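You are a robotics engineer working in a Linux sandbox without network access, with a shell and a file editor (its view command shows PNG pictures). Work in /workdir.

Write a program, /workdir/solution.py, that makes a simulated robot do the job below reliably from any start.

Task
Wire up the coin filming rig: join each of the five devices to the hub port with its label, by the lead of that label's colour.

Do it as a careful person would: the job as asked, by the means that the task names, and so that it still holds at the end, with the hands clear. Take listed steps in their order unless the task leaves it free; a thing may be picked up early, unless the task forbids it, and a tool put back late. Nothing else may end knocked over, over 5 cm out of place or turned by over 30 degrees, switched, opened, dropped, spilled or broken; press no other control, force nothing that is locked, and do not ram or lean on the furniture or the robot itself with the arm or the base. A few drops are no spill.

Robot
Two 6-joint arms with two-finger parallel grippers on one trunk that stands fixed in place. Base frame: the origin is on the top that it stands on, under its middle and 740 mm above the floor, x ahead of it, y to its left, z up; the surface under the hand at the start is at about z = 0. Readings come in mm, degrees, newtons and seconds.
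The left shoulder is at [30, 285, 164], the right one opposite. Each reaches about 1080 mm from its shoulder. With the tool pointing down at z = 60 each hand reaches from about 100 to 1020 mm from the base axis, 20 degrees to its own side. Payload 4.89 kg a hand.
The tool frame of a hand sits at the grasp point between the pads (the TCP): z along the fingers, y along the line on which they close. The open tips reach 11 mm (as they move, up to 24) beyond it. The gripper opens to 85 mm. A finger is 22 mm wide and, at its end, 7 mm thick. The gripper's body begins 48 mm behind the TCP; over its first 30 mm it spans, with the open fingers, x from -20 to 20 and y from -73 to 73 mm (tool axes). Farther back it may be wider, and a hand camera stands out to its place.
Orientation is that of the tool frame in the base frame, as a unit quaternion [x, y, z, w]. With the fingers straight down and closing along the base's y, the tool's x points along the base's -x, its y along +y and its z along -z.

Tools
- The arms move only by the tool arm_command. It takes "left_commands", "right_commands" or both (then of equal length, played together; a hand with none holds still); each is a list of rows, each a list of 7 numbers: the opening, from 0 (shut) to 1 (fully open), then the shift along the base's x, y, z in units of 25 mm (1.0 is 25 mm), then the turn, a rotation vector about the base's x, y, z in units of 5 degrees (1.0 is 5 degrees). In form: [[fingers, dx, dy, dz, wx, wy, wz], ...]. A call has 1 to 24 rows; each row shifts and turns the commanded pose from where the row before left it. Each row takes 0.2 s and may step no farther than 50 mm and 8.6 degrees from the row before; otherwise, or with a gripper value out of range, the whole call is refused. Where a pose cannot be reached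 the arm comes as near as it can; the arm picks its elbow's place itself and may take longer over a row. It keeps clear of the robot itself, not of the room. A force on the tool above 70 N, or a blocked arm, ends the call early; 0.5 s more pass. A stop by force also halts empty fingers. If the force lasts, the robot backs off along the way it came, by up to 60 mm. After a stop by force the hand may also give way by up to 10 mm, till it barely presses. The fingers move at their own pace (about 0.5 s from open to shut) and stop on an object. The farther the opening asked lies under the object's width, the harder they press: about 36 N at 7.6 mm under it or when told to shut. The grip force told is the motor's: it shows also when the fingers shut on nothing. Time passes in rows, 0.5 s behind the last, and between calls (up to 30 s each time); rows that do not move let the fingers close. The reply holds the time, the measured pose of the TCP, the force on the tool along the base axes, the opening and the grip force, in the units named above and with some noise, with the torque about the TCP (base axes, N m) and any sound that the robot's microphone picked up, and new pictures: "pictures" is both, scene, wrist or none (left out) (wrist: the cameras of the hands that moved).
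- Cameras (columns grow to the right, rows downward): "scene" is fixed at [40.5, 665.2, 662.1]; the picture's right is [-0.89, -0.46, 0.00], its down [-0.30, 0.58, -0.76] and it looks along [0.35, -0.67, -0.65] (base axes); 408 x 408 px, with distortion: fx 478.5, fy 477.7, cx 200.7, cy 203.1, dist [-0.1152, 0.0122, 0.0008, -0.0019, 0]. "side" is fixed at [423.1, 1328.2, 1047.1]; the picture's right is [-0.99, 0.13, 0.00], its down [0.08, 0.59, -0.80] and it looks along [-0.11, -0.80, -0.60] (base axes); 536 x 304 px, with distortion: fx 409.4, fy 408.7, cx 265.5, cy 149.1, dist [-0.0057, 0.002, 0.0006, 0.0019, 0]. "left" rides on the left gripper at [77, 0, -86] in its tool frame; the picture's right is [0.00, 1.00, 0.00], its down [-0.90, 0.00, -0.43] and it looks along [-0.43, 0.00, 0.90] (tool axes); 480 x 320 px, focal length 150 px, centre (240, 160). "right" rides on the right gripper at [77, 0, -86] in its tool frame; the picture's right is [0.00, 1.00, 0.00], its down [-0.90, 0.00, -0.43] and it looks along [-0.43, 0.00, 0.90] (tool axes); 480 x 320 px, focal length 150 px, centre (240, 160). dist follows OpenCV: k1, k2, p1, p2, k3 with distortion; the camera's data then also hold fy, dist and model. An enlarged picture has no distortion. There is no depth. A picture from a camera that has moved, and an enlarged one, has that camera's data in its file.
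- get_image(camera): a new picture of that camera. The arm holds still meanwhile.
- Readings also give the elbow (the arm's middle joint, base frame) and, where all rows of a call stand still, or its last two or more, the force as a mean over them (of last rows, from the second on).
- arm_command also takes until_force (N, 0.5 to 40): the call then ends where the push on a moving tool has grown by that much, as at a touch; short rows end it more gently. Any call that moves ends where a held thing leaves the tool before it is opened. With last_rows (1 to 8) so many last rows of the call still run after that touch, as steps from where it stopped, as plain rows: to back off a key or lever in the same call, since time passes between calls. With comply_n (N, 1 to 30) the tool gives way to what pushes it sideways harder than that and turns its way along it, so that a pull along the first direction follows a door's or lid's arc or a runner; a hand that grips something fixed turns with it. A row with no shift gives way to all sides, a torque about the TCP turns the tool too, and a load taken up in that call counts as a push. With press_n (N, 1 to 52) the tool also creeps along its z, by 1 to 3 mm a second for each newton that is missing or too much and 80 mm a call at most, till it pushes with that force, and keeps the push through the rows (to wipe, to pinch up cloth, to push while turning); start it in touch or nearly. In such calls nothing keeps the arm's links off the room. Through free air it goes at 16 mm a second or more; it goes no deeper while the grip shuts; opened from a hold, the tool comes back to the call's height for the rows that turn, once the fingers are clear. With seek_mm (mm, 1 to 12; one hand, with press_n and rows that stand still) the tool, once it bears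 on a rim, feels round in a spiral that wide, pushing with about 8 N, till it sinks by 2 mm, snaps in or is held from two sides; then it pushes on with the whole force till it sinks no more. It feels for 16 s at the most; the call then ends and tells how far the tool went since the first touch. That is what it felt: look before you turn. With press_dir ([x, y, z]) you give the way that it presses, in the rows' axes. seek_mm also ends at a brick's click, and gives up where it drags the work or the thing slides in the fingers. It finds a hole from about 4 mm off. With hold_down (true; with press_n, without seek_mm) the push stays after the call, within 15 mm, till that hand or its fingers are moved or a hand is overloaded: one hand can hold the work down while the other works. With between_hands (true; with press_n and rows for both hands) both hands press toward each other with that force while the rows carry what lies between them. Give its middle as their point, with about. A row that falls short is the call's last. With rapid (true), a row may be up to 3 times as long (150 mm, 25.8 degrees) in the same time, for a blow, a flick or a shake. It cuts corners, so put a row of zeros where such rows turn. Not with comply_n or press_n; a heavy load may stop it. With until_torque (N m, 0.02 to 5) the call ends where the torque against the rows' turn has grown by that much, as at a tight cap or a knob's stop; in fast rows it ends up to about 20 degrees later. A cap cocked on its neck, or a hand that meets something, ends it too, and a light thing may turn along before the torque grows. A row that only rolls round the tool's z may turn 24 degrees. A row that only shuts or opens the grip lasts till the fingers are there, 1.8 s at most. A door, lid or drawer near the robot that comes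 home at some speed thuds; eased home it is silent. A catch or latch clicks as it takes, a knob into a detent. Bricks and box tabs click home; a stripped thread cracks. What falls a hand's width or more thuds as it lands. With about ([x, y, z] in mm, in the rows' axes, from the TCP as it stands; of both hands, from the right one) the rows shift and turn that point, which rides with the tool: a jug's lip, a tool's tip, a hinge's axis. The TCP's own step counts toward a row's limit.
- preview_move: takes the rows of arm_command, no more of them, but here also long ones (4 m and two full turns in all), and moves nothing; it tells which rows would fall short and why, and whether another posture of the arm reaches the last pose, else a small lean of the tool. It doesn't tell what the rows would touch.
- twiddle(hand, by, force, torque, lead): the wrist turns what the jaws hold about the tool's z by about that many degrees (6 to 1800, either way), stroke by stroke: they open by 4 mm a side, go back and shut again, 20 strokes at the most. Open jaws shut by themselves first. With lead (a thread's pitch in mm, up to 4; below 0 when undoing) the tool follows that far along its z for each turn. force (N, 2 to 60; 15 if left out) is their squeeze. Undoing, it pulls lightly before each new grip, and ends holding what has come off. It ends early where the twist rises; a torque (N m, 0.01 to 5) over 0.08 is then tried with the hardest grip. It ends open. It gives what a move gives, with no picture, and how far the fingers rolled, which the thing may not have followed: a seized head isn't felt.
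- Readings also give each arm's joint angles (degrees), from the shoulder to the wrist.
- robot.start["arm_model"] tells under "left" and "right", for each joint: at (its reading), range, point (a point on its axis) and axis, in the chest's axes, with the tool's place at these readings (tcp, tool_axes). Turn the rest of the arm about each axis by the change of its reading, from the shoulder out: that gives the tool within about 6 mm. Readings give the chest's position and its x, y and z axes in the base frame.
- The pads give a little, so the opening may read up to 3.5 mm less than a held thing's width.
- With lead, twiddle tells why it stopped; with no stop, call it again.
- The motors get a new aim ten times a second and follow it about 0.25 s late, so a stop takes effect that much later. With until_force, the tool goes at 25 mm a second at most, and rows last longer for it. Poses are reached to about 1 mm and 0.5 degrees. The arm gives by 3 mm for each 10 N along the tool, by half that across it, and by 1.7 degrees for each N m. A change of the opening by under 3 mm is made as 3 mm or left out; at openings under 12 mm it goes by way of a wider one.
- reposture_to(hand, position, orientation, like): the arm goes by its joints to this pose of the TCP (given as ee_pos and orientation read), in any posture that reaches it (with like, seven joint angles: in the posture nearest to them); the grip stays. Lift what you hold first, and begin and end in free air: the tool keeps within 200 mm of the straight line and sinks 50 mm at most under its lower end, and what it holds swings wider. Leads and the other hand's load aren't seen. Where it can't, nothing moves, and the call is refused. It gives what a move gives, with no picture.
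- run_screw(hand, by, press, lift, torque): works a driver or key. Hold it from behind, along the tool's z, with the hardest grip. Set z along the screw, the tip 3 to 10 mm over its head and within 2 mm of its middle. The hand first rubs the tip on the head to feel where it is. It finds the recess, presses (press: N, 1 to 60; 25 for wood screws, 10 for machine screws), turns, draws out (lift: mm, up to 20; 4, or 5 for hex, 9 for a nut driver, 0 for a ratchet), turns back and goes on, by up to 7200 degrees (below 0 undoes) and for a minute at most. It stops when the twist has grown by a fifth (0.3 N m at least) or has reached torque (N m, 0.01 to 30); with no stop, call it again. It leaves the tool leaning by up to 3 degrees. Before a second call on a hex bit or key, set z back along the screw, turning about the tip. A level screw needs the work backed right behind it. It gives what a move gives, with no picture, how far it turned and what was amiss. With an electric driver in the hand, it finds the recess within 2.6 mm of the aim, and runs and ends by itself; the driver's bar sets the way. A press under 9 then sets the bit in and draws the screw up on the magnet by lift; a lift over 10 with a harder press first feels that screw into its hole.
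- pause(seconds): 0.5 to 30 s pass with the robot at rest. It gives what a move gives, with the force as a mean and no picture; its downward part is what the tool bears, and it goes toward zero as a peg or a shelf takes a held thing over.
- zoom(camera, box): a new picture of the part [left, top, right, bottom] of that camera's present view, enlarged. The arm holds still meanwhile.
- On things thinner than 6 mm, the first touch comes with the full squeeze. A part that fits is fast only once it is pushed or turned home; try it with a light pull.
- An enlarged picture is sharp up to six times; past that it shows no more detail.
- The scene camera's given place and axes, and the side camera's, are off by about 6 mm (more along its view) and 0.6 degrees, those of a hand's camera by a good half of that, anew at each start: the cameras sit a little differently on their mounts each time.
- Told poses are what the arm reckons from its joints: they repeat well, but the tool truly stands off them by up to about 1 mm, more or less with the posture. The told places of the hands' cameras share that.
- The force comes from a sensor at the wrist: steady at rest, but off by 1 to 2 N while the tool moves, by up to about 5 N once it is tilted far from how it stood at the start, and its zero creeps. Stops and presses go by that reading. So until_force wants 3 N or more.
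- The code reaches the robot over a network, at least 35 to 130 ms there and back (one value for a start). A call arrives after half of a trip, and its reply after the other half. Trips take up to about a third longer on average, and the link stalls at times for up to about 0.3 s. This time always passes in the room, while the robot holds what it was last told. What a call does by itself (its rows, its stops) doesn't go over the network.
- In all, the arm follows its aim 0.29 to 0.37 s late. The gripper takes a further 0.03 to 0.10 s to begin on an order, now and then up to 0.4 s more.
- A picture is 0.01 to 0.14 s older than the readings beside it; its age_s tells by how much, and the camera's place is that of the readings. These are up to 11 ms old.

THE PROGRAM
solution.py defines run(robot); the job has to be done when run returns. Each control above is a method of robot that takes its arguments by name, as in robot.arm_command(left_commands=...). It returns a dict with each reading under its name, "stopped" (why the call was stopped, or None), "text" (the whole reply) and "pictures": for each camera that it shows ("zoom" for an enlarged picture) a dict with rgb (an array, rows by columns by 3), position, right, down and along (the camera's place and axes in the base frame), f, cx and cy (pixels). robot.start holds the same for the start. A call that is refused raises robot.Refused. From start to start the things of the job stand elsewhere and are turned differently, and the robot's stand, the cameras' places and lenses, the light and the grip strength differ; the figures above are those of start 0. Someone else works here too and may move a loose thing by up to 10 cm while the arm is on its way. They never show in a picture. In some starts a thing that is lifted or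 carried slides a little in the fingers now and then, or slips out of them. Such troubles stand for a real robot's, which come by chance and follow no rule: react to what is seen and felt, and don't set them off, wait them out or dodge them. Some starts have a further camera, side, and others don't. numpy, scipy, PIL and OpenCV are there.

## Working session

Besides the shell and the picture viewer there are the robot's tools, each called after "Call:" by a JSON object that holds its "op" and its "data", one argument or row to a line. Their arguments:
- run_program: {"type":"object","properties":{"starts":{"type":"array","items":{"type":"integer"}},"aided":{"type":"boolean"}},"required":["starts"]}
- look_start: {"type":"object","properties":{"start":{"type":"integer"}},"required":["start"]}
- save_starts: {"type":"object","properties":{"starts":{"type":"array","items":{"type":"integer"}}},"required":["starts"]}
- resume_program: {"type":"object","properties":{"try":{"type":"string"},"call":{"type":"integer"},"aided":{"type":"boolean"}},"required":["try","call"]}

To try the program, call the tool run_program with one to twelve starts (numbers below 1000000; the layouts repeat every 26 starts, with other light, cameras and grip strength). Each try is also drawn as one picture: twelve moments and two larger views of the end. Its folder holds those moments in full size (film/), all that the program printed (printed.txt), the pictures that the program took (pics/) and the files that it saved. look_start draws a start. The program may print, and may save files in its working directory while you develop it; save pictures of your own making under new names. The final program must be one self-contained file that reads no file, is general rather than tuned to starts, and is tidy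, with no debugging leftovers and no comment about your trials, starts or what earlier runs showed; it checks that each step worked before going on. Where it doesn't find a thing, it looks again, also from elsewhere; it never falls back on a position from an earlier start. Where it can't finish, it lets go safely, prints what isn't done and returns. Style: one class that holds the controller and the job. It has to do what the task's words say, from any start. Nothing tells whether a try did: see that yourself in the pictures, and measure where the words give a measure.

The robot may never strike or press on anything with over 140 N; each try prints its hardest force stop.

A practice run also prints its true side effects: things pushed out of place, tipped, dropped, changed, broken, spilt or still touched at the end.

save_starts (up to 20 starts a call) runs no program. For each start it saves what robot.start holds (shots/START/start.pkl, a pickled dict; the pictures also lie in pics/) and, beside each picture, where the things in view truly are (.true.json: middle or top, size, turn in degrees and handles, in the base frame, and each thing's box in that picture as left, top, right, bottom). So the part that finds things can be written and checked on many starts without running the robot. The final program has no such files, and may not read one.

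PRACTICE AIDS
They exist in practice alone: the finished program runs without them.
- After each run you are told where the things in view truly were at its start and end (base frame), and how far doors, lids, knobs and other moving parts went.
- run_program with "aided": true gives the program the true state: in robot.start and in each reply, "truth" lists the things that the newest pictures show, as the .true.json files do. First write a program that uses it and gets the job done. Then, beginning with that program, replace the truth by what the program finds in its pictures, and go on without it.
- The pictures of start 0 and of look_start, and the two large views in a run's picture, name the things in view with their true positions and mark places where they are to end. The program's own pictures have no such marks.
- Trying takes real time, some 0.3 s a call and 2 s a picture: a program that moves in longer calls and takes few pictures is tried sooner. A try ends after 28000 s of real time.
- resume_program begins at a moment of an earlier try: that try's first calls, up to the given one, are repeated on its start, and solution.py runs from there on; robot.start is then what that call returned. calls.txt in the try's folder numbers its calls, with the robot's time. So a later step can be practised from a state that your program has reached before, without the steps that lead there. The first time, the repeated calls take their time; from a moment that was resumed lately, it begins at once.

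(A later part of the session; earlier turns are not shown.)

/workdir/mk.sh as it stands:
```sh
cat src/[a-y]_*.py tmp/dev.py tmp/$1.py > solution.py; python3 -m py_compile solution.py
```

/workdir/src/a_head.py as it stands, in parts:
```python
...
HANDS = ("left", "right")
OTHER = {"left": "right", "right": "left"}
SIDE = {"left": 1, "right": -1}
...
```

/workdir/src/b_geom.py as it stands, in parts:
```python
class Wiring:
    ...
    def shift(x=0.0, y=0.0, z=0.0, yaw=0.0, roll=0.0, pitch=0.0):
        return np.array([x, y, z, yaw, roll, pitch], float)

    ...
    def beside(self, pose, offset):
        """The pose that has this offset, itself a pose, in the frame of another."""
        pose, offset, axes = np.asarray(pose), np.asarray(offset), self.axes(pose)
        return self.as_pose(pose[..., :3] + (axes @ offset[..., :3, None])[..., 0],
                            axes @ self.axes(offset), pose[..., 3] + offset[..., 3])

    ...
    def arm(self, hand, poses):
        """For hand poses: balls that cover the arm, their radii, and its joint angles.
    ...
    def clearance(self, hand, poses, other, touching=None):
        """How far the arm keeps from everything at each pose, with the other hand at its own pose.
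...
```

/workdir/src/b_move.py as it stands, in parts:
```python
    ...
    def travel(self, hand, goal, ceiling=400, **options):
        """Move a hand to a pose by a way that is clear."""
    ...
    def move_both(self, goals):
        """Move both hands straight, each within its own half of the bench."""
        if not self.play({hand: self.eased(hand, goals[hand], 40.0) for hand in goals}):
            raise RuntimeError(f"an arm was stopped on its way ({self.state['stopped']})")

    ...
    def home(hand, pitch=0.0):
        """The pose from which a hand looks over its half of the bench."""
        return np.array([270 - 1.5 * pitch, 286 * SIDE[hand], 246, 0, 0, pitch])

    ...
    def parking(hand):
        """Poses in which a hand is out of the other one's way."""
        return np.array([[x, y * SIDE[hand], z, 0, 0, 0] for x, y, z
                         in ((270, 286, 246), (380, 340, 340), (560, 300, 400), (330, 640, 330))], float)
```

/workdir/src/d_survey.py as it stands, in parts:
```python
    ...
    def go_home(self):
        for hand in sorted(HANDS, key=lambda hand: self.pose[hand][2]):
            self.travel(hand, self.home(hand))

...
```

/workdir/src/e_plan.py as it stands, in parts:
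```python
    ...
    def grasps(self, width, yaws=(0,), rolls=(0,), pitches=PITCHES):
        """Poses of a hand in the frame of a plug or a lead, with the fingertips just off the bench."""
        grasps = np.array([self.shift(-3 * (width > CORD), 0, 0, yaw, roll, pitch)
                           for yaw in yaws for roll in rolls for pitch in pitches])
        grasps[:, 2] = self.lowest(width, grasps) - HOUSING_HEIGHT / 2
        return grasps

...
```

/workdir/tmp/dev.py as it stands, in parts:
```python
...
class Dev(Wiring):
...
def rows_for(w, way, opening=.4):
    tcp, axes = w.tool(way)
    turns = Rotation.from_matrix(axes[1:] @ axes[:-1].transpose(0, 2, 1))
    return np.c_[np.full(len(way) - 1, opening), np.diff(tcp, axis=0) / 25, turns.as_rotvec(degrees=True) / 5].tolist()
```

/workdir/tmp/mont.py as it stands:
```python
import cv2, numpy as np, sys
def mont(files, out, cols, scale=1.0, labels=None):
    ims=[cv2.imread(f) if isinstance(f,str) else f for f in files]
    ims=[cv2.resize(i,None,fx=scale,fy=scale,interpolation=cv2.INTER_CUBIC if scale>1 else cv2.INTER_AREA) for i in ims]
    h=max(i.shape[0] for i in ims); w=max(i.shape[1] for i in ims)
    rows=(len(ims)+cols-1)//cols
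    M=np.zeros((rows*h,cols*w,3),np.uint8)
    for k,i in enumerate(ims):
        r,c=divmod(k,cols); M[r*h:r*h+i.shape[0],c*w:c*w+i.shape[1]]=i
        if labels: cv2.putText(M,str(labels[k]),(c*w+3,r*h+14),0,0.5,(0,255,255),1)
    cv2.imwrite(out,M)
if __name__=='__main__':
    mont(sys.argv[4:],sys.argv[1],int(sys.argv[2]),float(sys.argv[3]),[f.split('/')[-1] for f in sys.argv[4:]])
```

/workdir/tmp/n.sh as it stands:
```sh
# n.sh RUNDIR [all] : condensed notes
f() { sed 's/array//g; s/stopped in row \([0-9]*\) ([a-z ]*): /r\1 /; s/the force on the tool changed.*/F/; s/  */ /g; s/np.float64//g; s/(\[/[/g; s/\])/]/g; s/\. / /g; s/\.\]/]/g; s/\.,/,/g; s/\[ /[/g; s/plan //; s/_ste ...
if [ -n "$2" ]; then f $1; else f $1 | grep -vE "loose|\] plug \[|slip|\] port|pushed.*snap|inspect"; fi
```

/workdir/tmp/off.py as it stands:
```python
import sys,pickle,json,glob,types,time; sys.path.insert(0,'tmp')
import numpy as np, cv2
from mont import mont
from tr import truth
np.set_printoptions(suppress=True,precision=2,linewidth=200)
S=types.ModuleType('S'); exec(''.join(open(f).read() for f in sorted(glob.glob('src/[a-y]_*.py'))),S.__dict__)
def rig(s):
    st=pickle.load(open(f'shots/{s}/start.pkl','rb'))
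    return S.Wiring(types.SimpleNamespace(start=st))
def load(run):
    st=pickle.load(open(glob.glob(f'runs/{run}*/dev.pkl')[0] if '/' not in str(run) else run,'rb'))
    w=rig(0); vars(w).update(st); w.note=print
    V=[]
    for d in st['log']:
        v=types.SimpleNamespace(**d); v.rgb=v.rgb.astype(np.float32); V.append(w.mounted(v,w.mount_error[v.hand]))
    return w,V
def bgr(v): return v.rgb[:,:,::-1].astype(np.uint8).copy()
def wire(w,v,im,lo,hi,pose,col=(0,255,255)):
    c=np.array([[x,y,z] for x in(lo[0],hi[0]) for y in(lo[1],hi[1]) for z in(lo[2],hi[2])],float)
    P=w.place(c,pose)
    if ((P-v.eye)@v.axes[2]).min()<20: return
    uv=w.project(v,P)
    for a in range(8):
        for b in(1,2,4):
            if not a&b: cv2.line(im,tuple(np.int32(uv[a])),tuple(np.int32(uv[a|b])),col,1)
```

Call:
{"op": "run_program", "data": {
  "starts": [1,9,14,16,19,20,21,22,23,24,25,4]
}}

```text
start 1: the program ran to its end; ended at 813 s after 500 calls; force stops 0; side effects: none; picture: runs/030_start1/film.png
truly, at the start (base frame, mm): yellow lead middle [313.0, 328.0, 10.0]; yellow plug middle [246.0, 415.0, 6.0], turned 28.0 degrees; yellow plug middle [287.0, 437.0, 6.0], turned 28.0 degrees; red lead middle [213.0, 174.0, 6.0]; red plug middle [175.0, 297.0, 6.0], turned 2.0 degrees; red plug middle [223.0, 305.0, 6.0], turned 7.0 degrees; blue lead middle [200.0, 174.0, 3.0]; blue plug middle [115.0, 79.0, 6.0], turned 150.0 degrees; blue plug middle [154.0, 55.0, 6.0], turned 151.0 degrees; white lead middle [266.0, 51.0, 4.0]; white plug middle [242.0, -71.0, 7.0], turned 177.0 degrees; white plug middle [282.0, -77.0, 6.0], turned 176.0 degrees; green lead middle [222.0, -89.0, 3.0]; green plug middle [138.0, -188.0, 6.0], turned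 151.0 degrees; green plug middle [178.0, -212.0, 6.0], turned 150.0 degrees; preview monitor middle [398.0, -134.0, 91.0], turned -90.0 degrees
truly, at the end (base frame, mm): yellow lead middle [287.0, 283.0, 23.0]; yellow plug middle [348.0, 435.0, 26.0], turned -81.0 degrees; yellow plug middle [352.0, 136.0, 25.0], turned -154.0 degrees; red lead middle [243.0, 199.0, 10.0]; red plug middle [355.0, 319.0, 26.0], turned -53.0 degrees; red plug middle [355.0, 98.0, 26.0], turned -90.0 degrees; blue lead middle [231.0, 136.0, 13.0]; blue plug middle [352.0, 60.0, 26.0], turned -90.0 degrees; blue plug middle [351.0, 218.0, 25.0], turned -86.0 degrees; white lead middle [271.0, 5.0, 14.0]; white plug middle [352.0, -135.0, 26.0], turned -91.0 degrees; white plug middle [352.0, 22.0, 26.0], turned -90.0 degrees; green lead middle [252.0, -150.0, 13.0]; green plug middle [354.0, -278.0, 26.0], turned -89.0 degrees; green plug middle [354.0, -16.0, 26.0], turned -90.0 degrees; video camera middle [415.0, -276.0, 110.0], turned -89.0 degrees
813 ('filled', 10); real 1940

start 9: the program ran to its end; ended at 871 s after 687 calls; force stops 0; side effects: none; picture: runs/030_start9/film.png
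truly, at the start (base frame, mm): yellow lead middle [314.0, 314.0, 3.0]; yellow plug middle [236.0, 416.0, 6.0], turned 27.0 degrees; yellow plug middle [277.0, 437.0, 6.0], turned 27.0 degrees; red lead middle [355.0, 228.0, 4.0]; red plug middle [337.0, 357.0, 6.0], turned -2.0 degrees; red plug middle [383.0, 355.0, 6.0], turned -2.0 degrees; blue lead middle [269.0, 68.0, 3.0]; blue plug middle [218.0, -49.0, 6.0], turned 167.0 degrees; blue plug middle [263.0, -60.0, 6.0], turned 167.0 degrees; white lead middle [303.0, -79.0, 3.0]; white plug middle [276.0, -206.0, 6.0], turned -176.0 degrees; white plug middle [322.0, -203.0, 6.0], turned -176.0 degrees; green lead middle [173.0, -157.0, 3.0]; green plug middle [93.0, -260.0, 6.0], turned 152.0 degrees; green plug middle [134.0, -281.0, 6.0], turned 152.0 degrees; microphone middle [465.0, 320.0, 96.0], turned -90.0 degrees
truly, at the end (base frame, mm): yellow lead middle [320.0, 280.0, 15.0]; yellow plug middle [403.0, 420.0, 26.0], turned -89.0 degrees; yellow plug middle [403.0, 136.0, 26.0], turned -91.0 degrees; red lead middle [308.0, 209.0, 15.0]; red plug middle [405.0, 320.0, 26.0], turned 91.0 degrees; red plug middle [405.0, 98.0, 26.0], turned 90.0 degrees; blue lead middle [311.0, 102.0, 14.0]; blue plug middle [402.0, 60.0, 26.0], turned -89.0 degrees; blue plug middle [402.0, 220.0, 26.0], turned -89.0 degrees; white lead middle [335.0, 12.0, 16.0]; white plug middle [402.0, -130.0, 26.0], turned -91.0 degrees; white plug middle [402.0, 22.0, 26.0], turned -90.0 degrees; green lead middle [296.0, -148.0, 12.0]; green plug middle [404.0, -277.0, 25.0], turned -90.0 degrees; green plug middle [404.0, -16.0, 26.0], turned -90.0 degrees; video camera middle [466.0, -276.0, 110.0], turned -89.0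 degrees
165 red lead lies out of reach; 648 thing lies beside the red ; 671 thing lies beside the red ; 755 red plug is not as it was ; 775 fingers have not closed on; 871 ('filled', 10); real 1993

start 14: the program ran to its end; ended at 529 s after 361 calls; force stops 0; side effects: none; picture: runs/030_start14/film.png
truly, at the start (base frame, mm): yellow lead middle [111.0, 103.0, 3.0]; yellow plug middle [116.0, 230.0, 6.0], turned -13.0 degrees; yellow plug middle [160.0, 220.0, 6.0], turned -13.0 degrees; red lead middle [323.0, -14.0, 3.0]; red plug middle [290.0, 116.0, 6.0], turned 1.0 degrees; red plug middle [340.0, 111.0, 6.0], turned 8.0 degrees; blue lead middle [274.0, 16.0, 5.0]; blue plug middle [179.0, -74.0, 6.0], turned 145.0 degrees; blue plug middle [220.0, -96.0, 6.0], turned 141.0 degrees; white lead middle [322.0, -57.0, 5.0]; white plug middle [292.0, -183.0, 6.0], turned 180.0 degrees; white plug middle [340.0, -182.0, 7.0], turned 176.0 degrees; green lead middle [300.0, -291.0, 3.0]; green plug middle [245.0, -409.0, 6.0], turned 165.0 degrees; green plug middle [290.0, -420.0, 6.0], turned 165.0 degrees; video microscope middle [465.0, 120.0, 105.0], turned -90.0 degrees
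truly, at the end (base frame, mm): yellow lead middle [300.0, 175.0, 11.0]; yellow plug middle [399.0, 321.0, 25.0], turned -85.0 degrees; yellow plug middle [403.0, 36.0, 26.0], turned -90.0 degrees; red lead middle [334.0, 78.0, 13.0]; red plug middle [405.0, 220.0, 26.0], turned -89.0 degrees; red plug middle [405.0, -2.0, 26.0], turned -91.0 degrees; blue lead middle [314.0, 33.0, 17.0]; blue plug middle [403.0, -40.0, 26.0], turned -90.0 degrees; blue plug middle [402.0, 120.0, 26.0], turned -88.0 degrees; white lead middle [343.0, -80.0, 17.0]; white plug middle [402.0, -229.0, 26.0], turned -92.0 degrees; white plug middle [402.0, -78.0, 26.0], turned -91.0 degrees; green lead middle [303.0, -247.0, 12.0]; green plug middle [404.0, -370.0, 26.0], turned -90.0 degrees; green plug middle [405.0, -116.0, 26.0], turned -90.0 degrees; ring light middle [463.0, 326.0, 126.0], turned -85.0 degrees
529 ('filled', 10); real 1342

start 16: the program ran to its end; ended at 807 s after 573 calls; force stops 0; side effects: none; picture: runs/030_start16/film.png
truly, at the start (base frame, mm): yellow lead middle [318.0, 401.0, 3.0]; yellow plug middle [310.0, 528.0, 6.0], turned -7.0 degrees; yellow plug middle [356.0, 523.0, 6.0], turned -7.0 degrees; red lead middle [299.0, 94.0, 5.0]; red plug middle [289.0, 224.0, 6.0], turned -7.0 degrees; red plug middle [335.0, 219.0, 6.0], turned -7.0 degrees; blue lead middle [122.0, 18.0, 3.0]; blue plug middle [177.0, -98.0, 6.0], turned -144.0 degrees; blue plug middle [215.0, -71.0, 6.0], turned -144.0 degrees; white lead middle [270.0, 16.0, 3.0]; white plug middle [285.0, -111.0, 6.0], turned -163.0 degrees; white plug middle [329.0, -97.0, 6.0], turned -163.0 degrees; green lead middle [240.0, -160.0, 3.0]; green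 plug middle [222.0, -249.0, 6.0], turned 147.0 degrees; green plug middle [260.0, -274.0, 6.0], turned 147.0 degrees; ring light middle [430.0, 427.0, 126.0], turned -87.0 degrees
truly, at the end (base frame, mm): yellow lead middle [303.0, 282.0, 13.0]; yellow plug middle [402.0, 429.0, 26.0], turned -87.0 degrees; yellow plug middle [403.0, 136.0, 26.0], turned -91.0 degrees; red lead middle [290.0, 208.0, 10.0]; red plug middle [405.0, 320.0, 26.0], turned -90.0 degrees; red plug middle [405.0, 98.0, 26.0], turned -90.0 degrees; blue lead middle [306.0, 157.0, 18.0]; blue plug middle [402.0, 60.0, 26.0], turned -90.0 degrees; blue plug middle [402.0, 220.0, 26.0], turned -90.0 degrees; white lead middle [299.0, -7.0, 11.0]; white plug middle [401.0, -131.0, 26.0], turned -96.0 degrees; white plug middle [402.0, 22.0, 26.0], turned -90.0 degrees; green lead middle [315.0, -164.0, 11.0]; green plug middle [404.0, -270.0, 26.0], turned -90.0 degrees; green plug middle [404.0, -16.0, 26.0], turned -90.0 degrees; video camera middle [466.0, -270.0, 110.0], turned -90.0 degrees
240 right arm was stopped on i; 513 thing lies beside the blue; 585 left arm was stopped on it; 807 ('filled', 10); real 1847

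start 19: the program ran to its end; ended at 804 s after 540 calls; force stops 0; side effects: none; picture: runs/030_start19/film.png
truly, at the start (base frame, mm): yellow lead middle [311.0, 375.0, 3.0]; yellow plug middle [330.0, 501.0, 6.0], turned -19.0 degrees; yellow plug middle [374.0, 486.0, 6.0], turned -19.0 degrees; red lead middle [350.0, 77.0, 3.0]; red plug middle [294.0, 190.0, 6.0], turned 22.0 degrees; red plug middle [336.0, 208.0, 6.0], turned 22.0 degrees; blue lead middle [182.0, 221.0, 3.0]; blue plug middle [179.0, 93.0, 6.0], turned -171.0 degrees; blue plug middle [225.0, 100.0, 6.0], turned -171.0 degrees; white lead middle [284.0, -49.0, 3.0]; white plug middle [271.0, -176.0, 6.0], turned -176.0 degrees; white plug middle [317.0, -173.0, 6.0], turned -176.0 degrees; green lead middle [166.0, -223.0, 3.0]; green plug middle [198.0, -349.0, 6.0], turned -156.0 degrees; green plug middle [240.0, -330.0, 6.0], turned -156.0 degrees; microphone middle [465.0, 320.0, 96.0], turned -90.0 degrees
truly, at the end (base frame, mm): yellow lead middle [304.0, 279.0, 14.0]; yellow plug middle [403.0, 420.0, 26.0], turned -90.0 degrees; yellow plug middle [403.0, 136.0, 26.0], turned -91.0 degrees; red lead middle [294.0, 193.0, 10.0]; red plug middle [405.0, 320.0, 26.0], turned -89.0 degrees; red plug middle [405.0, 98.0, 26.0], turned -90.0 degrees; blue lead middle [282.0, 137.0, 11.0]; blue plug middle [402.0, 60.0, 26.0], turned -90.0 degrees; blue plug middle [402.0, 218.0, 26.0], turned -87.0 degrees; white lead middle [282.0, -54.0, 10.0]; white plug middle [402.0, -130.0, 26.0], turned -90.0 degrees; white plug middle [402.0, 22.0, 26.0], turned -90.0 degrees; green lead middle [293.0, -140.0, 13.0]; green plug middle [402.0, -275.0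, 26.0], turned -96.0 degrees; green plug middle [404.0, -16.0, 26.0], turned -89.0 degrees; video camera middle [463.0, -279.0, 110.0], turned -93.0 degrees
252 yellow lead lies out of re; 450 left arm was stopped on it; 457 left arm was stopped on it; 458 left arm was stopped on it; 460 left arm was stopped on it; 498 left arm was stopped on it; 505 left arm was stopped on it; 630 left arm was stopped on it; 804 ('filled', 10); real 1725

start 20: the program ran to its end; ended at 685 s after 509 calls; force stops 0; side effects: none; picture: runs/030_start20/film.png
truly, at the start (base frame, mm): yellow lead middle [302.0, 152.0, 3.0]; yellow plug middle [213.0, 243.0, 6.0], turned 31.0 degrees; yellow plug middle [252.0, 269.0, 6.0], turned 33.0 degrees; red lead middle [334.0, 65.0, 5.0]; red plug middle [288.0, 190.0, 6.0], turned 14.0 degrees; red plug middle [330.0, 192.0, 6.0], turned 14.0 degrees; blue lead middle [259.0, -57.0, 3.0]; blue plug middle [184.0, -159.0, 6.0], turned 153.0 degrees; blue plug middle [224.0, -182.0, 6.0], turned 156.0 degrees; white lead middle [325.0, -211.0, 3.0]; white plug middle [283.0, -332.0, 6.0], turned 171.0 degrees; white plug middle [329.0, -339.0, 6.0], turned 171.0 degrees; green lead middle [217.0, -228.0, 3.0]; green plug middle [156.0, -343.0, 6.0], turned 163.0 degrees; green plug middle [200.0, -357.0, 6.0], turned 162.0 degrees; video camera middle [464.0, -376.0, 110.0], turned -91.0 degrees
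truly, at the end (base frame, mm): yellow lead middle [322.0, 171.0, 22.0]; yellow plug middle [397.0, 328.0, 26.0], turned -57.0 degrees; yellow plug middle [403.0, 36.0, 26.0], turned -91.0 degrees; red lead middle [291.0, 104.0, 11.0]; red plug middle [405.0, 220.0, 26.0], turned -89.0 degrees; red plug middle [405.0, -2.0, 26.0], turned -90.0 degrees; blue lead middle [303.0, 44.0, 36.0]; blue plug middle [403.0, -40.0, 26.0], turned -90.0 degrees; blue plug middle [402.0, 120.0, 26.0], turned -90.0 degrees; white lead middle [295.0, -140.0, 12.0]; white plug middle [401.0, -227.0, 26.0], turned -100.0 degrees; white plug middle [402.0, -78.0, 26.0], turned -90.0 degrees; green lead middle [302.0, -250.0, 13.0]; green plug middle [404.0, -375.0, 26.0], turned -91.0 degrees; green plug middle [405.0, -116.0, 26.0], turned -90.0 degrees; ring light middle [451.0, 362.0, 126.0], turned -58.0 degrees
518 right arm was stopped on i; 685 ('filled', 10); real 1631

start 21: the program ran to its end; ended at 640 s after 411 calls; force stops 0; side effects: none; picture: runs/030_start21/film.png
truly, at the start (base frame, mm): yellow lead middle [209.0, 247.0, 4.0]; yellow plug middle [199.0, 359.0, 6.0], turned -5.0 degrees; yellow plug middle [245.0, 355.0, 6.0], turned -5.0 degrees; red lead middle [260.0, 57.0, 3.0]; red plug middle [225.0, 183.0, 6.0], turned 3.0 degrees; red plug middle [275.0, 187.0, 6.0], turned 4.0 degrees; blue lead middle [158.0, -24.0, 3.0]; blue plug middle [209.0, -142.0, 6.0], turned -146.0 degrees; blue plug middle [247.0, -115.0, 7.0], turned -145.0 degrees; white lead middle [274.0, -127.0, 3.0]; white plug middle [325.0, -244.0, 6.0], turned -146.0 degrees; white plug middle [363.0, -218.0, 6.0], turned -146.0 degrees; green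 lead middle [238.0, -314.0, 3.0]; video camera middle [438.0, -371.0, 110.0], turned -83.0 degrees; preview monitor middle [465.0, -230.0, 91.0], turned -90.0 degrees; microphone middle [465.0, 220.0, 96.0], turned -90.0 degrees
truly, at the end (base frame, mm): yellow lead middle [315.0, 185.0, 12.0]; yellow plug middle [402.0, 320.0, 26.0], turned -89.0 degrees; yellow plug middle [402.0, 35.0, 26.0], turned -90.0 degrees; red lead middle [291.0, 109.0, 10.0]; red plug middle [405.0, 220.0, 26.0], turned -89.0 degrees; red plug middle [405.0, -3.0, 26.0], turned -90.0 degrees; blue lead middle [286.0, 18.0, 11.0]; blue plug middle [402.0, -42.0, 26.0], turned -90.0 degrees; blue plug middle [401.0, 122.0, 26.0], turned -88.0 degrees; white lead middle [289.0, -125.0, 11.0]; white plug middle [403.0, -230.0, 26.0], turned -90.0 degrees; white plug middle [402.0, -79.0, 26.0], turned -91.0 degrees; green lead middle [294.0, -248.0, 11.0]; green plug middle [400.0, -376.0, 25.0], turned -84.0 degrees; green plug middle [404.0, -118.0, 26.0], turned -89.0 degrees; video camera middle [461.0, -369.0, 110.0], turned -84.0 degrees
640 ('filled', 10); real 1457

start 22: the program ran to its end; ended at 570 s after 383 calls; force stops 0; side effects: none; picture: runs/030_start22/film.png
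truly, at the start (base frame, mm): yellow lead middle [177.0, 175.0, 4.0]; yellow plug middle [94.0, 272.0, 6.0], turned 33.0 degrees; yellow plug middle [133.0, 295.0, 6.0], turned 26.0 degrees; red lead middle [329.0, 132.0, 4.0]; red plug middle [318.0, 257.0, 6.0], turned -9.0 degrees; red plug middle [354.0, 262.0, 6.0], turned -3.0 degrees; blue lead middle [242.0, 93.0, 4.0]; blue plug middle [154.0, -2.0, 6.0], turned 147.0 degrees; blue plug middle [194.0, -24.0, 6.0], turned 151.0 degrees; white lead middle [305.0, -192.0, 3.0]; white plug middle [272.0, -316.0, 6.0], turned 176.0 degrees; white plug middle [318.0, -319.0, 6.0], turned 176.0 degrees; green lead middle [239.0, -324.0, 3.0]; green plug middle [263.0, -449.0, 6.0], turned -164.0 degrees; green plug middle [307.0, -436.0, 6.0], turned -164.0 degrees; video camera middle [465.0, -370.0, 110.0], turned -90.0 degrees
truly, at the end (base frame, mm): yellow lead middle [301.0, 168.0, 14.0]; yellow plug middle [403.0, 320.0, 26.0], turned -90.0 degrees; yellow plug middle [401.0, 36.0, 26.0], turned -90.0 degrees; red lead middle [299.0, 125.0, 10.0]; red plug middle [405.0, 220.0, 26.0], turned -90.0 degrees; red plug middle [404.0, -2.0, 26.0], turned -90.0 degrees; blue lead middle [290.0, 59.0, 18.0]; blue plug middle [401.0, -40.0, 26.0], turned -91.0 degrees; blue plug middle [402.0, 120.0, 26.0], turned -90.0 degrees; white lead middle [308.0, -134.0, 19.0]; white plug middle [401.0, -234.0, 26.0], turned -90.0 degrees; white plug middle [402.0, -79.0, 26.0], turned -89.0 degrees; green lead middle [297.0, -246.0, 12.0]; green plug middle [404.0, -370.0, 26.0], turned -90.0 degrees; green plug middle [404.0, -117.0, 26.0], turned -89.0 degrees; ring light middle [466.0, 320.0, 126.0], turned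 -90.0 degrees
570 ('filled', 10); real 1430

start 23: the program ran to its end; ended at 577 s after 368 calls; force stops 0; side effects: none; picture: runs/030_start23/film.png
truly, at the start (base frame, mm): yellow lead middle [235.0, 297.0, 3.0]; yellow plug middle [240.0, 425.0, 6.0], turned -13.0 degrees; yellow plug middle [285.0, 415.0, 6.0], turned -13.0 degrees; red lead middle [399.0, 81.0, 41.0]; red plug middle [317.0, 164.0, 6.0], turned 39.0 degrees; red plug middle [353.0, 193.0, 6.0], turned 39.0 degrees; blue lead middle [250.0, -34.0, 3.0]; blue plug middle [198.0, -151.0, 6.0], turned 167.0 degrees; blue plug middle [243.0, -161.0, 6.0], turned 167.0 degrees; white lead middle [289.0, -105.0, 3.0]; white plug middle [283.0, -234.0, 6.0], turned -144.0 degrees; white plug middle [321.0, -207.0, 6.0], turned -144.0 degrees; green lead middle [311.0, -324.0, 3.0]; green plug middle [322.0, -425.0, 6.0], turned 161.0 degrees; green plug middle [365.0, -440.0, 6.0], turned 161.0 degrees; video microscope middle [465.0, 120.0, 105.0], turned -90.0 degrees
truly, at the end (base frame, mm): yellow lead middle [302.0, 177.0, 14.0]; yellow plug middle [403.0, 320.0, 26.0], turned -90.0 degrees; yellow plug middle [403.0, 36.0, 26.0], turned -90.0 degrees; red lead middle [334.0, 96.0, 17.0]; red plug middle [405.0, 220.0, 26.0], turned -89.0 degrees; red plug middle [405.0, -2.0, 26.0], turned -90.0 degrees; blue lead middle [303.0, 12.0, 14.0]; blue plug middle [402.0, -40.0, 26.0], turned -90.0 degrees; blue plug middle [402.0, 120.0, 26.0], turned -90.0 degrees; white lead middle [335.0, -81.0, 16.0]; white plug middle [400.0, -228.0, 26.0], turned -97.0 degrees; white plug middle [402.0, -78.0, 26.0], turned -90.0 degrees; green lead middle [298.0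, -255.0, 12.0]; green plug middle [404.0, -370.0, 26.0], turned -90.0 degrees; green plug middle [404.0, -116.0, 26.0], turned -90.0 degrees; ring light middle [466.0, 320.0, 126.0], turned -90.0 degrees
577 ('filled', 10); real 1329

start 24: the program ran to its end; ended at 606 s after 402 calls; force stops 0; side effects: none; picture: runs/030_start24/film.png
truly, at the start (base frame, mm): yellow lead middle [199.0, 203.0, 3.0]; yellow plug middle [138.0, 315.0, 6.0], turned 18.0 degrees; yellow plug middle [181.0, 330.0, 6.0], turned 18.0 degrees; red lead middle [267.0, 62.0, 3.0]; red plug middle [293.0, 189.0, 6.0], turned -22.0 degrees; red plug middle [336.0, 172.0, 6.0], turned -22.0 degrees; blue lead middle [99.0, 92.0, 3.0]; blue plug middle [139.0, -30.0, 6.0], turned -151.0 degrees; blue plug middle [180.0, -8.0, 6.0], turned -151.0 degrees; white lead middle [320.0, -146.0, 3.0]; white plug middle [331.0, -273.0, 6.0], turned -164.0 degrees; white plug middle [376.0, -261.0, 6.0], turned -164.0 degrees; green lead middle [321.0, -358.0, 3.0]; green plug middle [305.0, -466.0, 6.0], turned 153.0 degrees; green plug middle [346.0, -487.0, 6.0], turned 153.0 degrees; preview monitor middle [465.0, -230.0, 91.0], turned -90.0 degrees
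truly, at the end (base frame, mm): yellow lead middle [302.0, 180.0, 13.0]; yellow plug middle [402.0, 319.0, 26.0], turned -89.0 degrees; yellow plug middle [403.0, 36.0, 26.0], turned -91.0 degrees; red lead middle [292.0, 101.0, 10.0]; red plug middle [405.0, 220.0, 26.0], turned -89.0 degrees; red plug middle [405.0, -2.0, 26.0], turned -90.0 degrees; blue lead middle [282.0, 42.0, 10.0]; blue plug middle [402.0, -40.0, 26.0], turned -90.0 degrees; blue plug middle [401.0, 121.0, 26.0], turned -91.0 degrees; white lead middle [282.0, -153.0, 11.0]; white plug middle [402.0, -230.0, 26.0], turned -90.0 degrees; white plug middle [402.0, -78.0, 26.0], turned -90.0 degrees; green lead middle [334.0, -249.0, 16.0]; green plug middle [401.0, -370.0, 26.0], turned -85.0 degrees; green plug middle [404.0, -116.0, 26.0], turned -90.0 degrees; video camera middle [462.0, -364.0, 110.0], turned -84.0 degrees
606 ('filled', 10); real 1431

start 25: the program ran to its end; ended at 679 s after 460 calls; force stops 0; side effects: none; picture: runs/030_start25/film.png
truly, at the start (base frame, mm): yellow lead middle [236.0, 186.0, 4.0]; yellow plug middle [203.0, 310.0, 6.0], turned 4.0 degrees; yellow plug middle [249.0, 313.0, 6.0], turned 5.0 degrees; red lead middle [349.0, 52.0, 3.0]; red plug middle [316.0, 177.0, 6.0], turned 5.0 degrees; red plug middle [361.0, 181.0, 6.0], turned 5.0 degrees; blue lead middle [199.0, 78.0, 3.0]; blue plug middle [148.0, -39.0, 6.0], turned 167.0 degrees; blue plug middle [193.0, -50.0, 6.0], turned 167.0 degrees; white lead middle [351.0, -138.0, 3.0]; white plug middle [323.0, -254.0, 6.0], turned 163.0 degrees; white plug middle [367.0, -268.0, 6.0], turned 163.0 degrees; green lead middle [253.0, -334.0, 3.0]; video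 camera middle [443.0, -374.0, 110.0], turned -103.0 degrees; video microscope middle [465.0, 120.0, 105.0], turned -90.0 degrees; microphone middle [465.0, 220.0, 96.0], turned -90.0 degrees
truly, at the end (base frame, mm): yellow lead middle [304.0, 181.0, 13.0]; yellow plug middle [401.0, 326.0, 26.0], turned -85.0 degrees; yellow plug middle [403.0, 36.0, 26.0], turned -91.0 degrees; red lead middle [290.0, 107.0, 11.0]; red plug middle [405.0, 220.0, 26.0], turned -90.0 degrees; red plug middle [405.0, -2.0, 26.0], turned -90.0 degrees; blue lead middle [282.0, 42.0, 12.0]; blue plug middle [402.0, -40.0, 26.0], turned -90.0 degrees; blue plug middle [402.0, 120.0, 26.0], turned -90.0 degrees; white lead middle [307.0, -144.0, 15.0]; white plug middle [402.0, -230.0, 26.0], turned -91.0 degrees; white plug middle [402.0, -78.0, 26.0], turned -89.0 degrees; green lead middle [291.0, -235.0, 13.0]; green plug middle [398.0, -369.0, 26.0], turned -102.0 degrees; green plug middle [405.0, -116.0, 26.0], turned -90.0 degrees; ring light middle [464.0, 330.0, 126.0], turned -88.0 degrees
379 yellow plug does not go in; 679 ('filled', 10); real 1615

start 4: the program ran to its end; ended at 525 s after 360 calls; force stops 0; side effects: none; picture: runs/030_start4/film.png
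truly, at the start (base frame, mm): yellow lead middle [303.0, 198.0, 3.0]; yellow plug middle [283.0, 296.0, 6.0], turned 37.0 degrees; yellow plug middle [320.0, 324.0, 6.0], turned 37.0 degrees; red lead middle [281.0, 9.0, 3.0]; red plug middle [315.0, 135.0, 6.0], turned -25.0 degrees; red plug middle [356.0, 116.0, 6.0], turned -25.0 degrees; blue lead middle [179.0, 8.0, 3.0]; blue plug middle [204.0, -117.0, 6.0], turned -158.0 degrees; blue plug middle [246.0, -101.0, 6.0], turned -157.0 degrees; white lead middle [364.0, -114.0, 3.0]; white plug middle [294.0, -218.0, 6.0], turned 151.0 degrees; white plug middle [335.0, -240.0, 6.0], turned 151.0 degrees; green lead middle [248.0, -371.0, 3.0]; video camera middle [459.0, -373.0, 110.0], turned -86.0 degrees; microphone middle [465.0, 220.0, 96.0], turned -90.0 degrees; video microscope middle [465.0, 120.0, 105.0], turned -90.0 degrees
truly, at the end (base frame, mm): yellow lead middle [306.0, 188.0, 12.0]; yellow plug middle [400.0, 329.0, 26.0], turned -86.0 degrees; yellow plug middle [403.0, 36.0, 26.0], turned -90.0 degrees; red lead middle [291.0, 110.0, 10.0]; red plug middle [405.0, 220.0, 26.0], turned -90.0 degrees; red plug middle [405.0, -2.0, 26.0], turned -90.0 degrees; blue lead middle [282.0, 42.0, 12.0]; blue plug middle [403.0, -40.0, 26.0], turned -90.0 degrees; blue plug middle [403.0, 120.0, 26.0], turned -90.0 degrees; white lead middle [295.0, -151.0, 10.0]; white plug middle [402.0, -230.0, 26.0], turned -90.0 degrees; white plug middle [402.0, -78.0, 26.0], turned -90.0 degrees; green lead middle [301.0, -248.0, 14.0]; green plug middle [402.0, -376.0, 26.0], turned -87.0 degrees; green plug middle [404.0, -116.0, 26.0], turned -90.0 degrees; ring light middle [463.0, 333.0, 126.0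], turned -86.0 degrees
524 ('filled', 10); real 1310
```

```bash
cd /workdir; echo == 20; sh tmp/n.sh 030_start20 all | grep -vE "inspect|loose|\] plug \[|slip" | cut -c1-170 | grep -E "^\[3[0-9]\]|yellow|SETB|port \[4.* 3[0-9][0-9]|pushed" | tail -12; echo == 19;  sh tmp/n.sh 030_start19 | cut -c1-170 | sed -n '5,40p'; echo == 16; sh tmp/n.sh 030_start16 | grep -B2 SETB | cut -c1-170
```

```text
== 20
[253] pushed [1 -0.35 -0.25 -0.16 -0.41 0.61] snap [-0.3 -0.9 0.0]
[260] plug yellow yellow [213 244 123] 2.4 0.0 (12 left [0 0 -15] [270 -286] [213 244 123] [374 311 32])
[300] pushed [15.12 1.95 -0.39 0.19 0.43 0.47] snap [-1.7 0.9 -0.1]
[348] pushed [0.52 -0.17 -0.77 -0.04 -0.18 0.79] snap [-2.9 0.2 -1.2]
[428] pushed [1.98 0.02 -0.54 -0.01 -0.04 0.46] snap [-1.0 -0.4 0.2]
[473] pushed [0.44 0.07 -0.09 -0.03 -0.06 0.95] snap [-1.8 -0.4 -0.3]
[518] SETBACK the right arm was stopped on its way (r5 F
[550] pushed [-1.35 4.25 -0.18 -14.22 -0.03 0.81] [-0.6 -0.4 0.3]
[554] pushed [-1.29 4.29 -0.2 -14.32 0.09 0.94] [-1.7 -0.7 0.2]
[580] pushed [-1.3 3.38 0.06 -12.55 -0.24 1.26] [-2.1 0.9 1.0]
[584] pushed [-1.3 3.4 0.07 -12.46 -0.48 1.24] [-1.5 -1.3 0.7]
[671] pushed [2.55 0.52 -0.47 0.22 -0.32 0.43] snap [-1.6 -0.1 -0.4]
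== 19
[192] plug white white [272 -170 -73] 1.9 0.0 (20 right [0 0 -15] [270 286] [272 -170 -73] [387 -131 1])
[244] plug yellow yellow [332 502 72] 2.4 0.0 (12 left [0 0 -2] [270 -286] [332 502 72] [387 419 1])
[252] SETBACK the yellow lead lies out of reach
[264] plug blue blue [224 100 -82] 2.4 0.0 (17 left [0 0 -15] [270 -286] [224 100 -82] [369 220 -2])
[304] pushed [20.68 -0.63 -2.29 -0.16 0.07 1.26] [-2.0 0.7 -4.0]
[308] entered True -0.42 [-0.3 0.5 0.4]
[321] plug blue hub [179 92 -83] 2.4 0.0 (17 left [0 0 -11] [270 -286] [179 92 -83] [389 60 -0])
[370] plug green hub [239 -328 -66] 2.4 0.0 (16 left [0 0 -20] [560 -300] [239 -328 -66] [384 -16 -1])
[428] plug green green [199 -343 -93] 2.4 0.0 (16 left [0 0 -15] [560 -300] [199 -343 -93] [343 -263 -7])
[450] SETBACK the left arm was stopped on its way (None)
[457] SETBACK the left arm was stopped on its way (None)
[458] SETBACK the left arm was stopped on its way (None)
[460] SETBACK the left arm was stopped on its way (None)
[477] plug green green [200 -342 -98] 2.4 0.0 (16 left [0 0 -15] [560 -300] [200 -342 -98] [343 -263 -7])
[498] SETBACK the left arm was stopped on its way (None)
[505] SETBACK the left arm was stopped on its way (None)
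[522] shift green green [200 -342 -100] 2.4 0.0 (5 left [0 0 0] [270 -286] [196 -140 -76] [165 -19 -76])
[554] plug green green [212 -218 -79] 2.32 0.03 (16 left [0 0 -15] [380 -340] [212 -218 -79] [343 -263 -7])
[607] shift yellow hub [376 488 72] 2.4 0.0 (12 left [-180 0 -20] [270 -286] [376 488 72] [357 576 90])
[630] SETBACK the left arm was stopped on its way (r4 F
[653] shift yellow hub [376 488 75] 2.4 0.0 (5 left [0 0 0] [270 -286] [345 346 83] [329 223 83])
[684] plug yellow hub [346 367 83] 2.4 0.0 (12 left [0 0 -15] [270 -286] [346 367 83] [388 136 -0])
[730] plug yellow yellow [318 387 67] 2.4 0.0 (12 right [0 0 -15] [560 300] [318 387 67] [387 419 1])
[804] filled 10
== 16
[139] plug yellow hub [357 524 84] 2.27 0.0 (12 left [0 0 -15] [270 -286] [357 524 84] [388 137 -1])
[192] plug yellow yellow [302 430 68] 2.4 0.0 (12 right [0 0 0] [560 300] [302 430 68] [352 422 3])
[240] SETBACK the right arm was stopped on its way (None)
--
[502] plug blue blue [210 -61 -58] 1.68 0.04 (17 left [0 0 -20] [270 -286] [210 -61 -58] [389 220 -0])
[513] blocked 7.91
[513] SETBACK something lies beside the blue lead
[528] shift blue blue [218 -54 -106] 2.06 0.06 (5 left [0 0 0] [270 -286] [250 56 -98] [265 145 -98])
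[558] plug blue blue [251 -21 -100] 2.2 0.1 (17 left [0 0 -20] [270 -286] [251 -21 -100] [389 220 -1])
[585] SETBACK the left arm was stopped on its way (r17 F
```

```bash
cd /workdir; sh tmp/n.sh 030_start19 all | grep -E "^\[(42[89]|4[3-9][0-9]|50[0-9])\]" | grep -v inspect | cut -c1-150;  grep -E " 4(4[0-9]|5[0-9]|60)\.[0-9]" runs/030_start19/calls.txt | tr '\n' ';'; echo; sh tmp/n.sh 030_start16 all | grep -E "^\[(19[0-9]|2[0-4][0-9])\]" | grep -v inspect| cut -c1-150; grep -E " 2(2[0-9]|3[0-9]|40)\.[0-9]" runs/030_start16/calls.txt | tr '\n' ';'; echo; sh tmp/n.sh 030_start20 all | grep -E "^\[(4[89][0-9]|5[0-9][0-9])\]" | grep -vE "inspect (red|green|yellow|blue)"| cut -c1-150
```

```text
[428] plug green green [199 -343 -93] 2.4 0.0 (16 left [0 0 -15] [560 -300] [199 -343 -93] [343 -263 -7])
[441] loose [199.3 -343.32 5.84 -93.79 -0.61 2.84] 1.0
[441] plug [199.35 -343.18 5.9 -93.85 -0 1.21] 0.99
[450] SETBACK the left arm was stopped on its way (None)
[457] SETBACK the left arm was stopped on its way (None)
[458] SETBACK the left arm was stopped on its way (None)
[460] SETBACK the left arm was stopped on its way (None)
[477] plug green green [200 -342 -98] 2.4 0.0 (16 left [0 0 -15] [560 -300] [200 -342 -98] [343 -263 -7])
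[490] loose [199.87 -342.43 5.54 -98.78 -1.24 2.22] 1.0
[490] plug [199.95 -342.25 5.67 -98.53 -0 0.97] 1.0
[498] SETBACK the left arm was stopped on its way (None)
[505] SETBACK the left arm was stopped on its way (None)
284 440.7 s arm_command;285 440.8 s zoom;286 442.4 s arm_command;287 443.8 s arm_command;288 445.8 s arm_command;289 447.5 s arm_command;290 447.6 s zoom;291 449.9 s arm_command;292 451.3 s arm_command;293 453.5 s arm_command;294 455.2 s arm_command;295 456.6 s arm_command;296 457.8 s arm_command;297 459.4 s arm_command;298 460.4 s arm_command;
[192] plug yellow yellow [302 430 68] 2.4 0.0 (12 right [0 0 0] [560 300] [302 430 68] [352 422 3])
[208] loose [300.63 429.77 6.03 66.45 -0.2 0.66] 0.93
[208] plug [300.62 429.75 6 66.4 -0 0.05] 0.93
[224] port [379.05 424.38 26 3.14] [-1.26 0.76 -0.24] 0.88
[224] slip [-0.23 -0.04] [-0.17 -0.12]
[237] pushed [37.41 3.54 0.18 0.18 -0.1 0.53] snap [0.0 3.3 -1.2]
[240] SETBACK the right arm was stopped on its way (None)
146 221.7 s arm_command;147 223.8 s arm_command;148 224.0 s zoom;149 224.1 s zoom;150 229.2 s arm_command;151 230.5 s arm_command;152 231.8 s arm_command;153 237.0 s arm_command;154 238.6 s arm_command;155 240.3 s arm_command;
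[490] shift blue blue [224 -223 203] 0 0.14 None
[490] shift blue blue [224 -223 203] 0 0.14 None
[501] shift blue blue [222 -224 208] 0 0.14 (5 right [-180 0 0] [270 286] [267 -141 267] [197 -120 257])
[518] SETBACK the right arm was stopped on its way (r5 F
[533] inspect white hub 0.86 1.0 -0.14 0.99
[533] inspect white white 0.86 1.0 2.1 0.97
[543] loose [400.42 -226.25 25.93 -13.52 -0.73 0.39] 1.0
[543] plug [400.45 -226.24 25.91 -13.5 -0 0.25] 0.99
[550] pushed [-1.35 4.25 -0.18 -14.22 -0.03 0.81] [-0.6 -0.4 0.3]
[554] pushed [-1.29 4.29 -0.2 -14.32 0.09 0.94] [-1.7 -0.7 0.2]
[562] inspect white hub 0.86 1.0 -0.06 0.99
[562] inspect white white 0.86 1.0 1.72 0.98
[572] loose [401.09 -226.43 25.91 -11.83 0.51 1.3 ] 1.0
[572] plug [401.05 -226.44 25.93 -11.95 0 0.8 ] 1.0
[580] pushed [-1.3 3.38 0.06 -12.55 -0.24 1.26] [-2.1 0.9 1.0]
[584] pushed [-1.3 3.4 0.07 -12.46 -0.48 1.24] [-1.5 -1.3 0.7]
[592] inspect white hub 0.86 1.0 -0.13 0.99
[592] inspect white white 0.88 1.0 1.38 0.97
[597] shift blue blue [230 -220 244] 2.35 0.13 (5 right [-180 0 0] [270 286] [247 -184 248] [171 -69 207])
```

```bash
cd /workdir; cat > tmp/t.py <<'E'
import sys,re; sys.path.insert(0,'tmp')
from off import *
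for r in (16,23,20,19):
    w,V=load(f'runs/030_start{r}/dev.pkl'); print(r,{k[0]:v[[0,1,3]].round().astype(int).tolist() for k,v in w.boxes.items()})
g=w.grasps(16)[2]; p=w.beside([199.35,-343.18,5.9,-93.85,0,1.21],g)
P=np.array([p+w.shift(z=z) for z in (0,25,45,62,80)])
print(w.arm('left',P)[2], w.clearance('left',P,w.parking('right')[2]))
v=[v for v in V if v.tag=='ends_in_hand' and 445<v.clock<449][0]; print(v.pose)
E
python3 tmp/t.py; grep -c . runs/030_start19/pics/* 2>/dev/null | head -0; cat tmp/x6.py | head -30
```

```text
16 {'h': [416, 59, 0], 'r': [417, 320, 0], 'y': [417, 430, 1], 'b': [417, 220, -1], 'g': [415, -270, 0], 'w': [415, -133, 1]}
23 {'h': [416, -40, 0], 'b': [416, 120, -1], 'y': [416, 320, 0], 'r': [416, 220, -1], 'g': [416, -370, -1], 'w': [415, -231, 1]}
20 {'h': [415, -40, 0], 'b': [416, 120, -1], 'y': [409, 336, 31], 'r': [416, 220, -1], 'g': [416, -376, -1], 'w': [416, -230, 1]}
19 {'h': [415, 60, 0], 'y': [416, 419, 1], 'r': [416, 319, 0], 'b': [416, 218, -1], 'g': [413, -277, -3], 'w': [415, -131, 1]}
[[ 67.49  42.67  84.29 139.37  83.92 -25.7 ]
 [ 67.49  40.7   83.52 136.62  83.92 -25.7 ]
 [ 67.49  39.21  82.75 134.36  83.92 -25.7 ]
 [ 67.49  38.02  81.98 132.41  83.92 -25.7 ]
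 [ 67.49  36.84  81.05 130.29  83.92 -25.7 ]] [ 7.27 11.07  7.38  4.33  4.38]
[ 199.43 -340.33    4.66  -94.15    0.09  -13.57]
def run(robot):
    w = Dev(robot)
    w.boxes = resumed_boxes
    w.bench = np.array([365., 60])
    w.move_both({hand: [w.shift(*w.pose[hand][:2], 330), w.home(hand) + w.shift(z=70)] for hand in HANDS})
    w.go_home()
    w.opening['left'] = 19
    for pose in ([237,253,6,-173,0,0],[265,249,6,-155,0,0],[265,268,6,-162,0,0]):
        step = SimpleNamespace(hand='left', pose=np.array(pose,float), grasp=w.grasps(12)[2])
        hovers = [w.beside(step.pose, step.grasp + w.shift(x, side * y, 55, pitch=pitch))
                  for y in (70, 45, 20) for x, pitch in ((0, 5), (20, 10), (-20, 0)) for side in (-1, 1)]
        for goal in (w.roomiest('left', hovers), w.beside(step.pose, step.grasp) + w.shift(z=25), w.beside(step.pose, step.grasp) + w.shift(z=14)):
            try: w.travel('left', goal)
            except RuntimeError as e: print(e)
            print(goal.round(), w.arm('left', goal)[2].round(), w.clearance('left', goal, w.pose['right']).round(), np.round(w.state['left_joint angles']), {k: v for k, v in w.state.items() if 'reach' in k or 'short' in k})
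        w.go_home()
resumed_boxes = pickle.load(open('/workdir/runs/028_start1/dev.pkl','rb'))['boxes']
```

```bash
cd /workdir; cat > tmp/x6.py <<'E'
def run(robot):
    w = Dev(robot)
    w.boxes = pickle.load(open('/workdir/runs/030_start19/dev.pkl','rb'))['boxes']
    w.bench = np.array([416., 60])
    w.move_both({hand: [w.shift(*w.pose[hand][:2], 330), w.home(hand) + w.shift(z=70)] for hand in HANDS})
    rng = np.random.default_rng(1); out = []
    for hand in HANDS:
      for k in range(4):
        w.go_home()
        o = OTHER[hand]
        w.travel(o, w.parking(o)[k])
        ob, orad, _ = w.arm(o, w.pose[o])
        n = 0
        while n < 45:
            P = np.c_[rng.uniform(120, 400, 400), -SIDE[hand] * rng.uniform(-50, 450, 400), rng.uniform(5, 120, 400), rng.uniform(-150, 150, 400), np.zeros(400), rng.uniform(-25, 10, 400)]
            c = w.clearance(hand, P, w.pose[o]); far = w.clearance(hand, P, w.shift(500, -SIDE[hand] * 1000, 400))
            b, rad, _ = w.arm(hand, P)
            for p, ci, bi in zip(P, c, b):
                if not -25 < ci < 30 or n >= 45: continue
                d = cdist(bi, ob[0]) - orad - rad[:, None]
                if abs(d.min() - 10 - ci) > .01: continue
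                n += 1
                way = w.way([w.pose[hand], p], 400, 60)
                r = robot.preview_move(**{hand + '_commands': rows_for(w, way)})
                out.append((hand, k, p, d.min(), np.unravel_index(d.argmin(), d.shape), len(way) - 1, r['text']))
    pickle.dump(out, open('out.pkl', 'wb'))
E
sh mk.sh x6
```

```text
(no output)
```

Call:
{"op": "run_program", "data": {
  "starts": [19]
}}

```text
start 19: the program crashed; ended at 36 s after 142 calls; force stops 0; side effects: none; picture: runs/031_start19/film.png
truly, at the start (base frame, mm): yellow lead middle [311.0, 375.0, 3.0]; yellow plug middle [330.0, 501.0, 6.0], turned -19.0 degrees; yellow plug middle [374.0, 486.0, 6.0], turned -19.0 degrees; red lead middle [350.0, 77.0, 3.0]; red plug middle [294.0, 190.0, 6.0], turned 22.0 degrees; red plug middle [336.0, 208.0, 6.0], turned 22.0 degrees; blue lead middle [182.0, 221.0, 3.0]; blue plug middle [179.0, 93.0, 6.0], turned -171.0 degrees; blue plug middle [225.0, 100.0, 6.0], turned -171.0 degrees; white lead middle [284.0, -49.0, 3.0]; white plug middle [271.0, -176.0, 6.0], turned -176.0 degrees; white plug middle [317.0, -173.0, 6.0], turned -176.0 degrees; green lead middle [166.0, -223.0, 3.0]; green plug middle [198.0, -349.0, 6.0], turned -156.0 degrees; green plug middle [240.0, -330.0, 6.0], turned -156.0 degrees; microphone middle [465.0, 320.0, 96.0], turned -90.0 degrees
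truly, at the end (base frame, mm): yellow lead middle [311.0, 375.0, 3.0]; yellow plug middle [330.0, 501.0, 6.0], turned -19.0 degrees; yellow plug middle [374.0, 486.0, 6.0], turned -19.0 degrees; red lead middle [350.0, 77.0, 3.0]; red plug middle [294.0, 190.0, 6.0], turned 22.0 degrees; red plug middle [336.0, 208.0, 6.0], turned 22.0 degrees; blue lead middle [182.0, 221.0, 3.0]; blue plug middle [179.0, 93.0, 6.0], turned -171.0 degrees; blue plug middle [225.0, 100.0, 6.0], turned -171.0 degrees; white lead middle [284.0, -49.0, 3.0]; white plug middle [271.0, -176.0, 6.0], turned -176.0 degrees; white plug middle [317.0, -173.0, 6.0], turned -176.0 degrees; green lead middle [166.0, -223.0, 3.0]; green plug middle [198.0, -349.0, 6.0], turned -156.0 degrees; green plug middle [240.0, -330.0, 6.0], turned -156.0 degrees; video camera middle [424.0, -272.0, 110.0], turned -97.0 degrees
Traceback (most recent call last):
  File "solution.py", line 1425, in run
    w.travel(o, w.parking(o)[k])
    ~~~~~~~~^^^^^^^^^^^^^^^^^^^^
  File "solution.py", line 317, in travel
    raise RuntimeError(f"the {hand} arm has no clear way")
RuntimeError: the right arm has no clear way
```

```bash
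cd /workdir; sed -i 's/        w.travel(o, w.parking(o)\[k\])/        if not w.attempt(w.travel, o, w.parking(o)[k]): continue/' tmp/x6.py; sh mk.sh x6
```

```text
(no output)
```

Call:
{"op": "run_program", "data": {
  "starts": [19]
}}

```text
start 19: the program ran to its end; ended at 74 s after 327 calls; force stops 0; side effects: none; picture: runs/032_start19/film.png
truly, at the start (base frame, mm): yellow lead middle [311.0, 375.0, 3.0]; yellow plug middle [330.0, 501.0, 6.0], turned -19.0 degrees; yellow plug middle [374.0, 486.0, 6.0], turned -19.0 degrees; red lead middle [350.0, 77.0, 3.0]; red plug middle [294.0, 190.0, 6.0], turned 22.0 degrees; red plug middle [336.0, 208.0, 6.0], turned 22.0 degrees; blue lead middle [182.0, 221.0, 3.0]; blue plug middle [179.0, 93.0, 6.0], turned -171.0 degrees; blue plug middle [225.0, 100.0, 6.0], turned -171.0 degrees; white lead middle [284.0, -49.0, 3.0]; white plug middle [271.0, -176.0, 6.0], turned -176.0 degrees; white plug middle [317.0, -173.0, 6.0], turned -176.0 degrees; green lead middle [166.0, -223.0, 3.0]; green plug middle [198.0, -349.0, 6.0], turned -156.0 degrees; green plug middle [240.0, -330.0, 6.0], turned -156.0 degrees; microphone middle [465.0, 320.0, 96.0], turned -90.0 degrees
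truly, at the end (base frame, mm): yellow lead middle [311.0, 375.0, 3.0]; yellow plug middle [330.0, 501.0, 6.0], turned -19.0 degrees; yellow plug middle [374.0, 486.0, 6.0], turned -19.0 degrees; red lead middle [350.0, 77.0, 3.0]; red plug middle [294.0, 190.0, 6.0], turned 22.0 degrees; red plug middle [336.0, 208.0, 6.0], turned 22.0 degrees; blue lead middle [182.0, 221.0, 3.0]; blue plug middle [179.0, 93.0, 6.0], turned -171.0 degrees; blue plug middle [225.0, 100.0, 6.0], turned -171.0 degrees; white lead middle [284.0, -49.0, 3.0]; white plug middle [271.0, -176.0, 6.0], turned -176.0 degrees; white plug middle [317.0, -173.0, 6.0], turned -176.0 degrees; green lead middle [166.0, -223.0, 3.0]; green plug middle [198.0, -349.0, 6.0], turned -156.0 degrees; green plug middle [240.0, -330.0, 6.0], turned -156.0 degrees; video camera middle [424.0, -272.0, 110.0], turned -97.0 degrees
36 right arm has no clear way;
```

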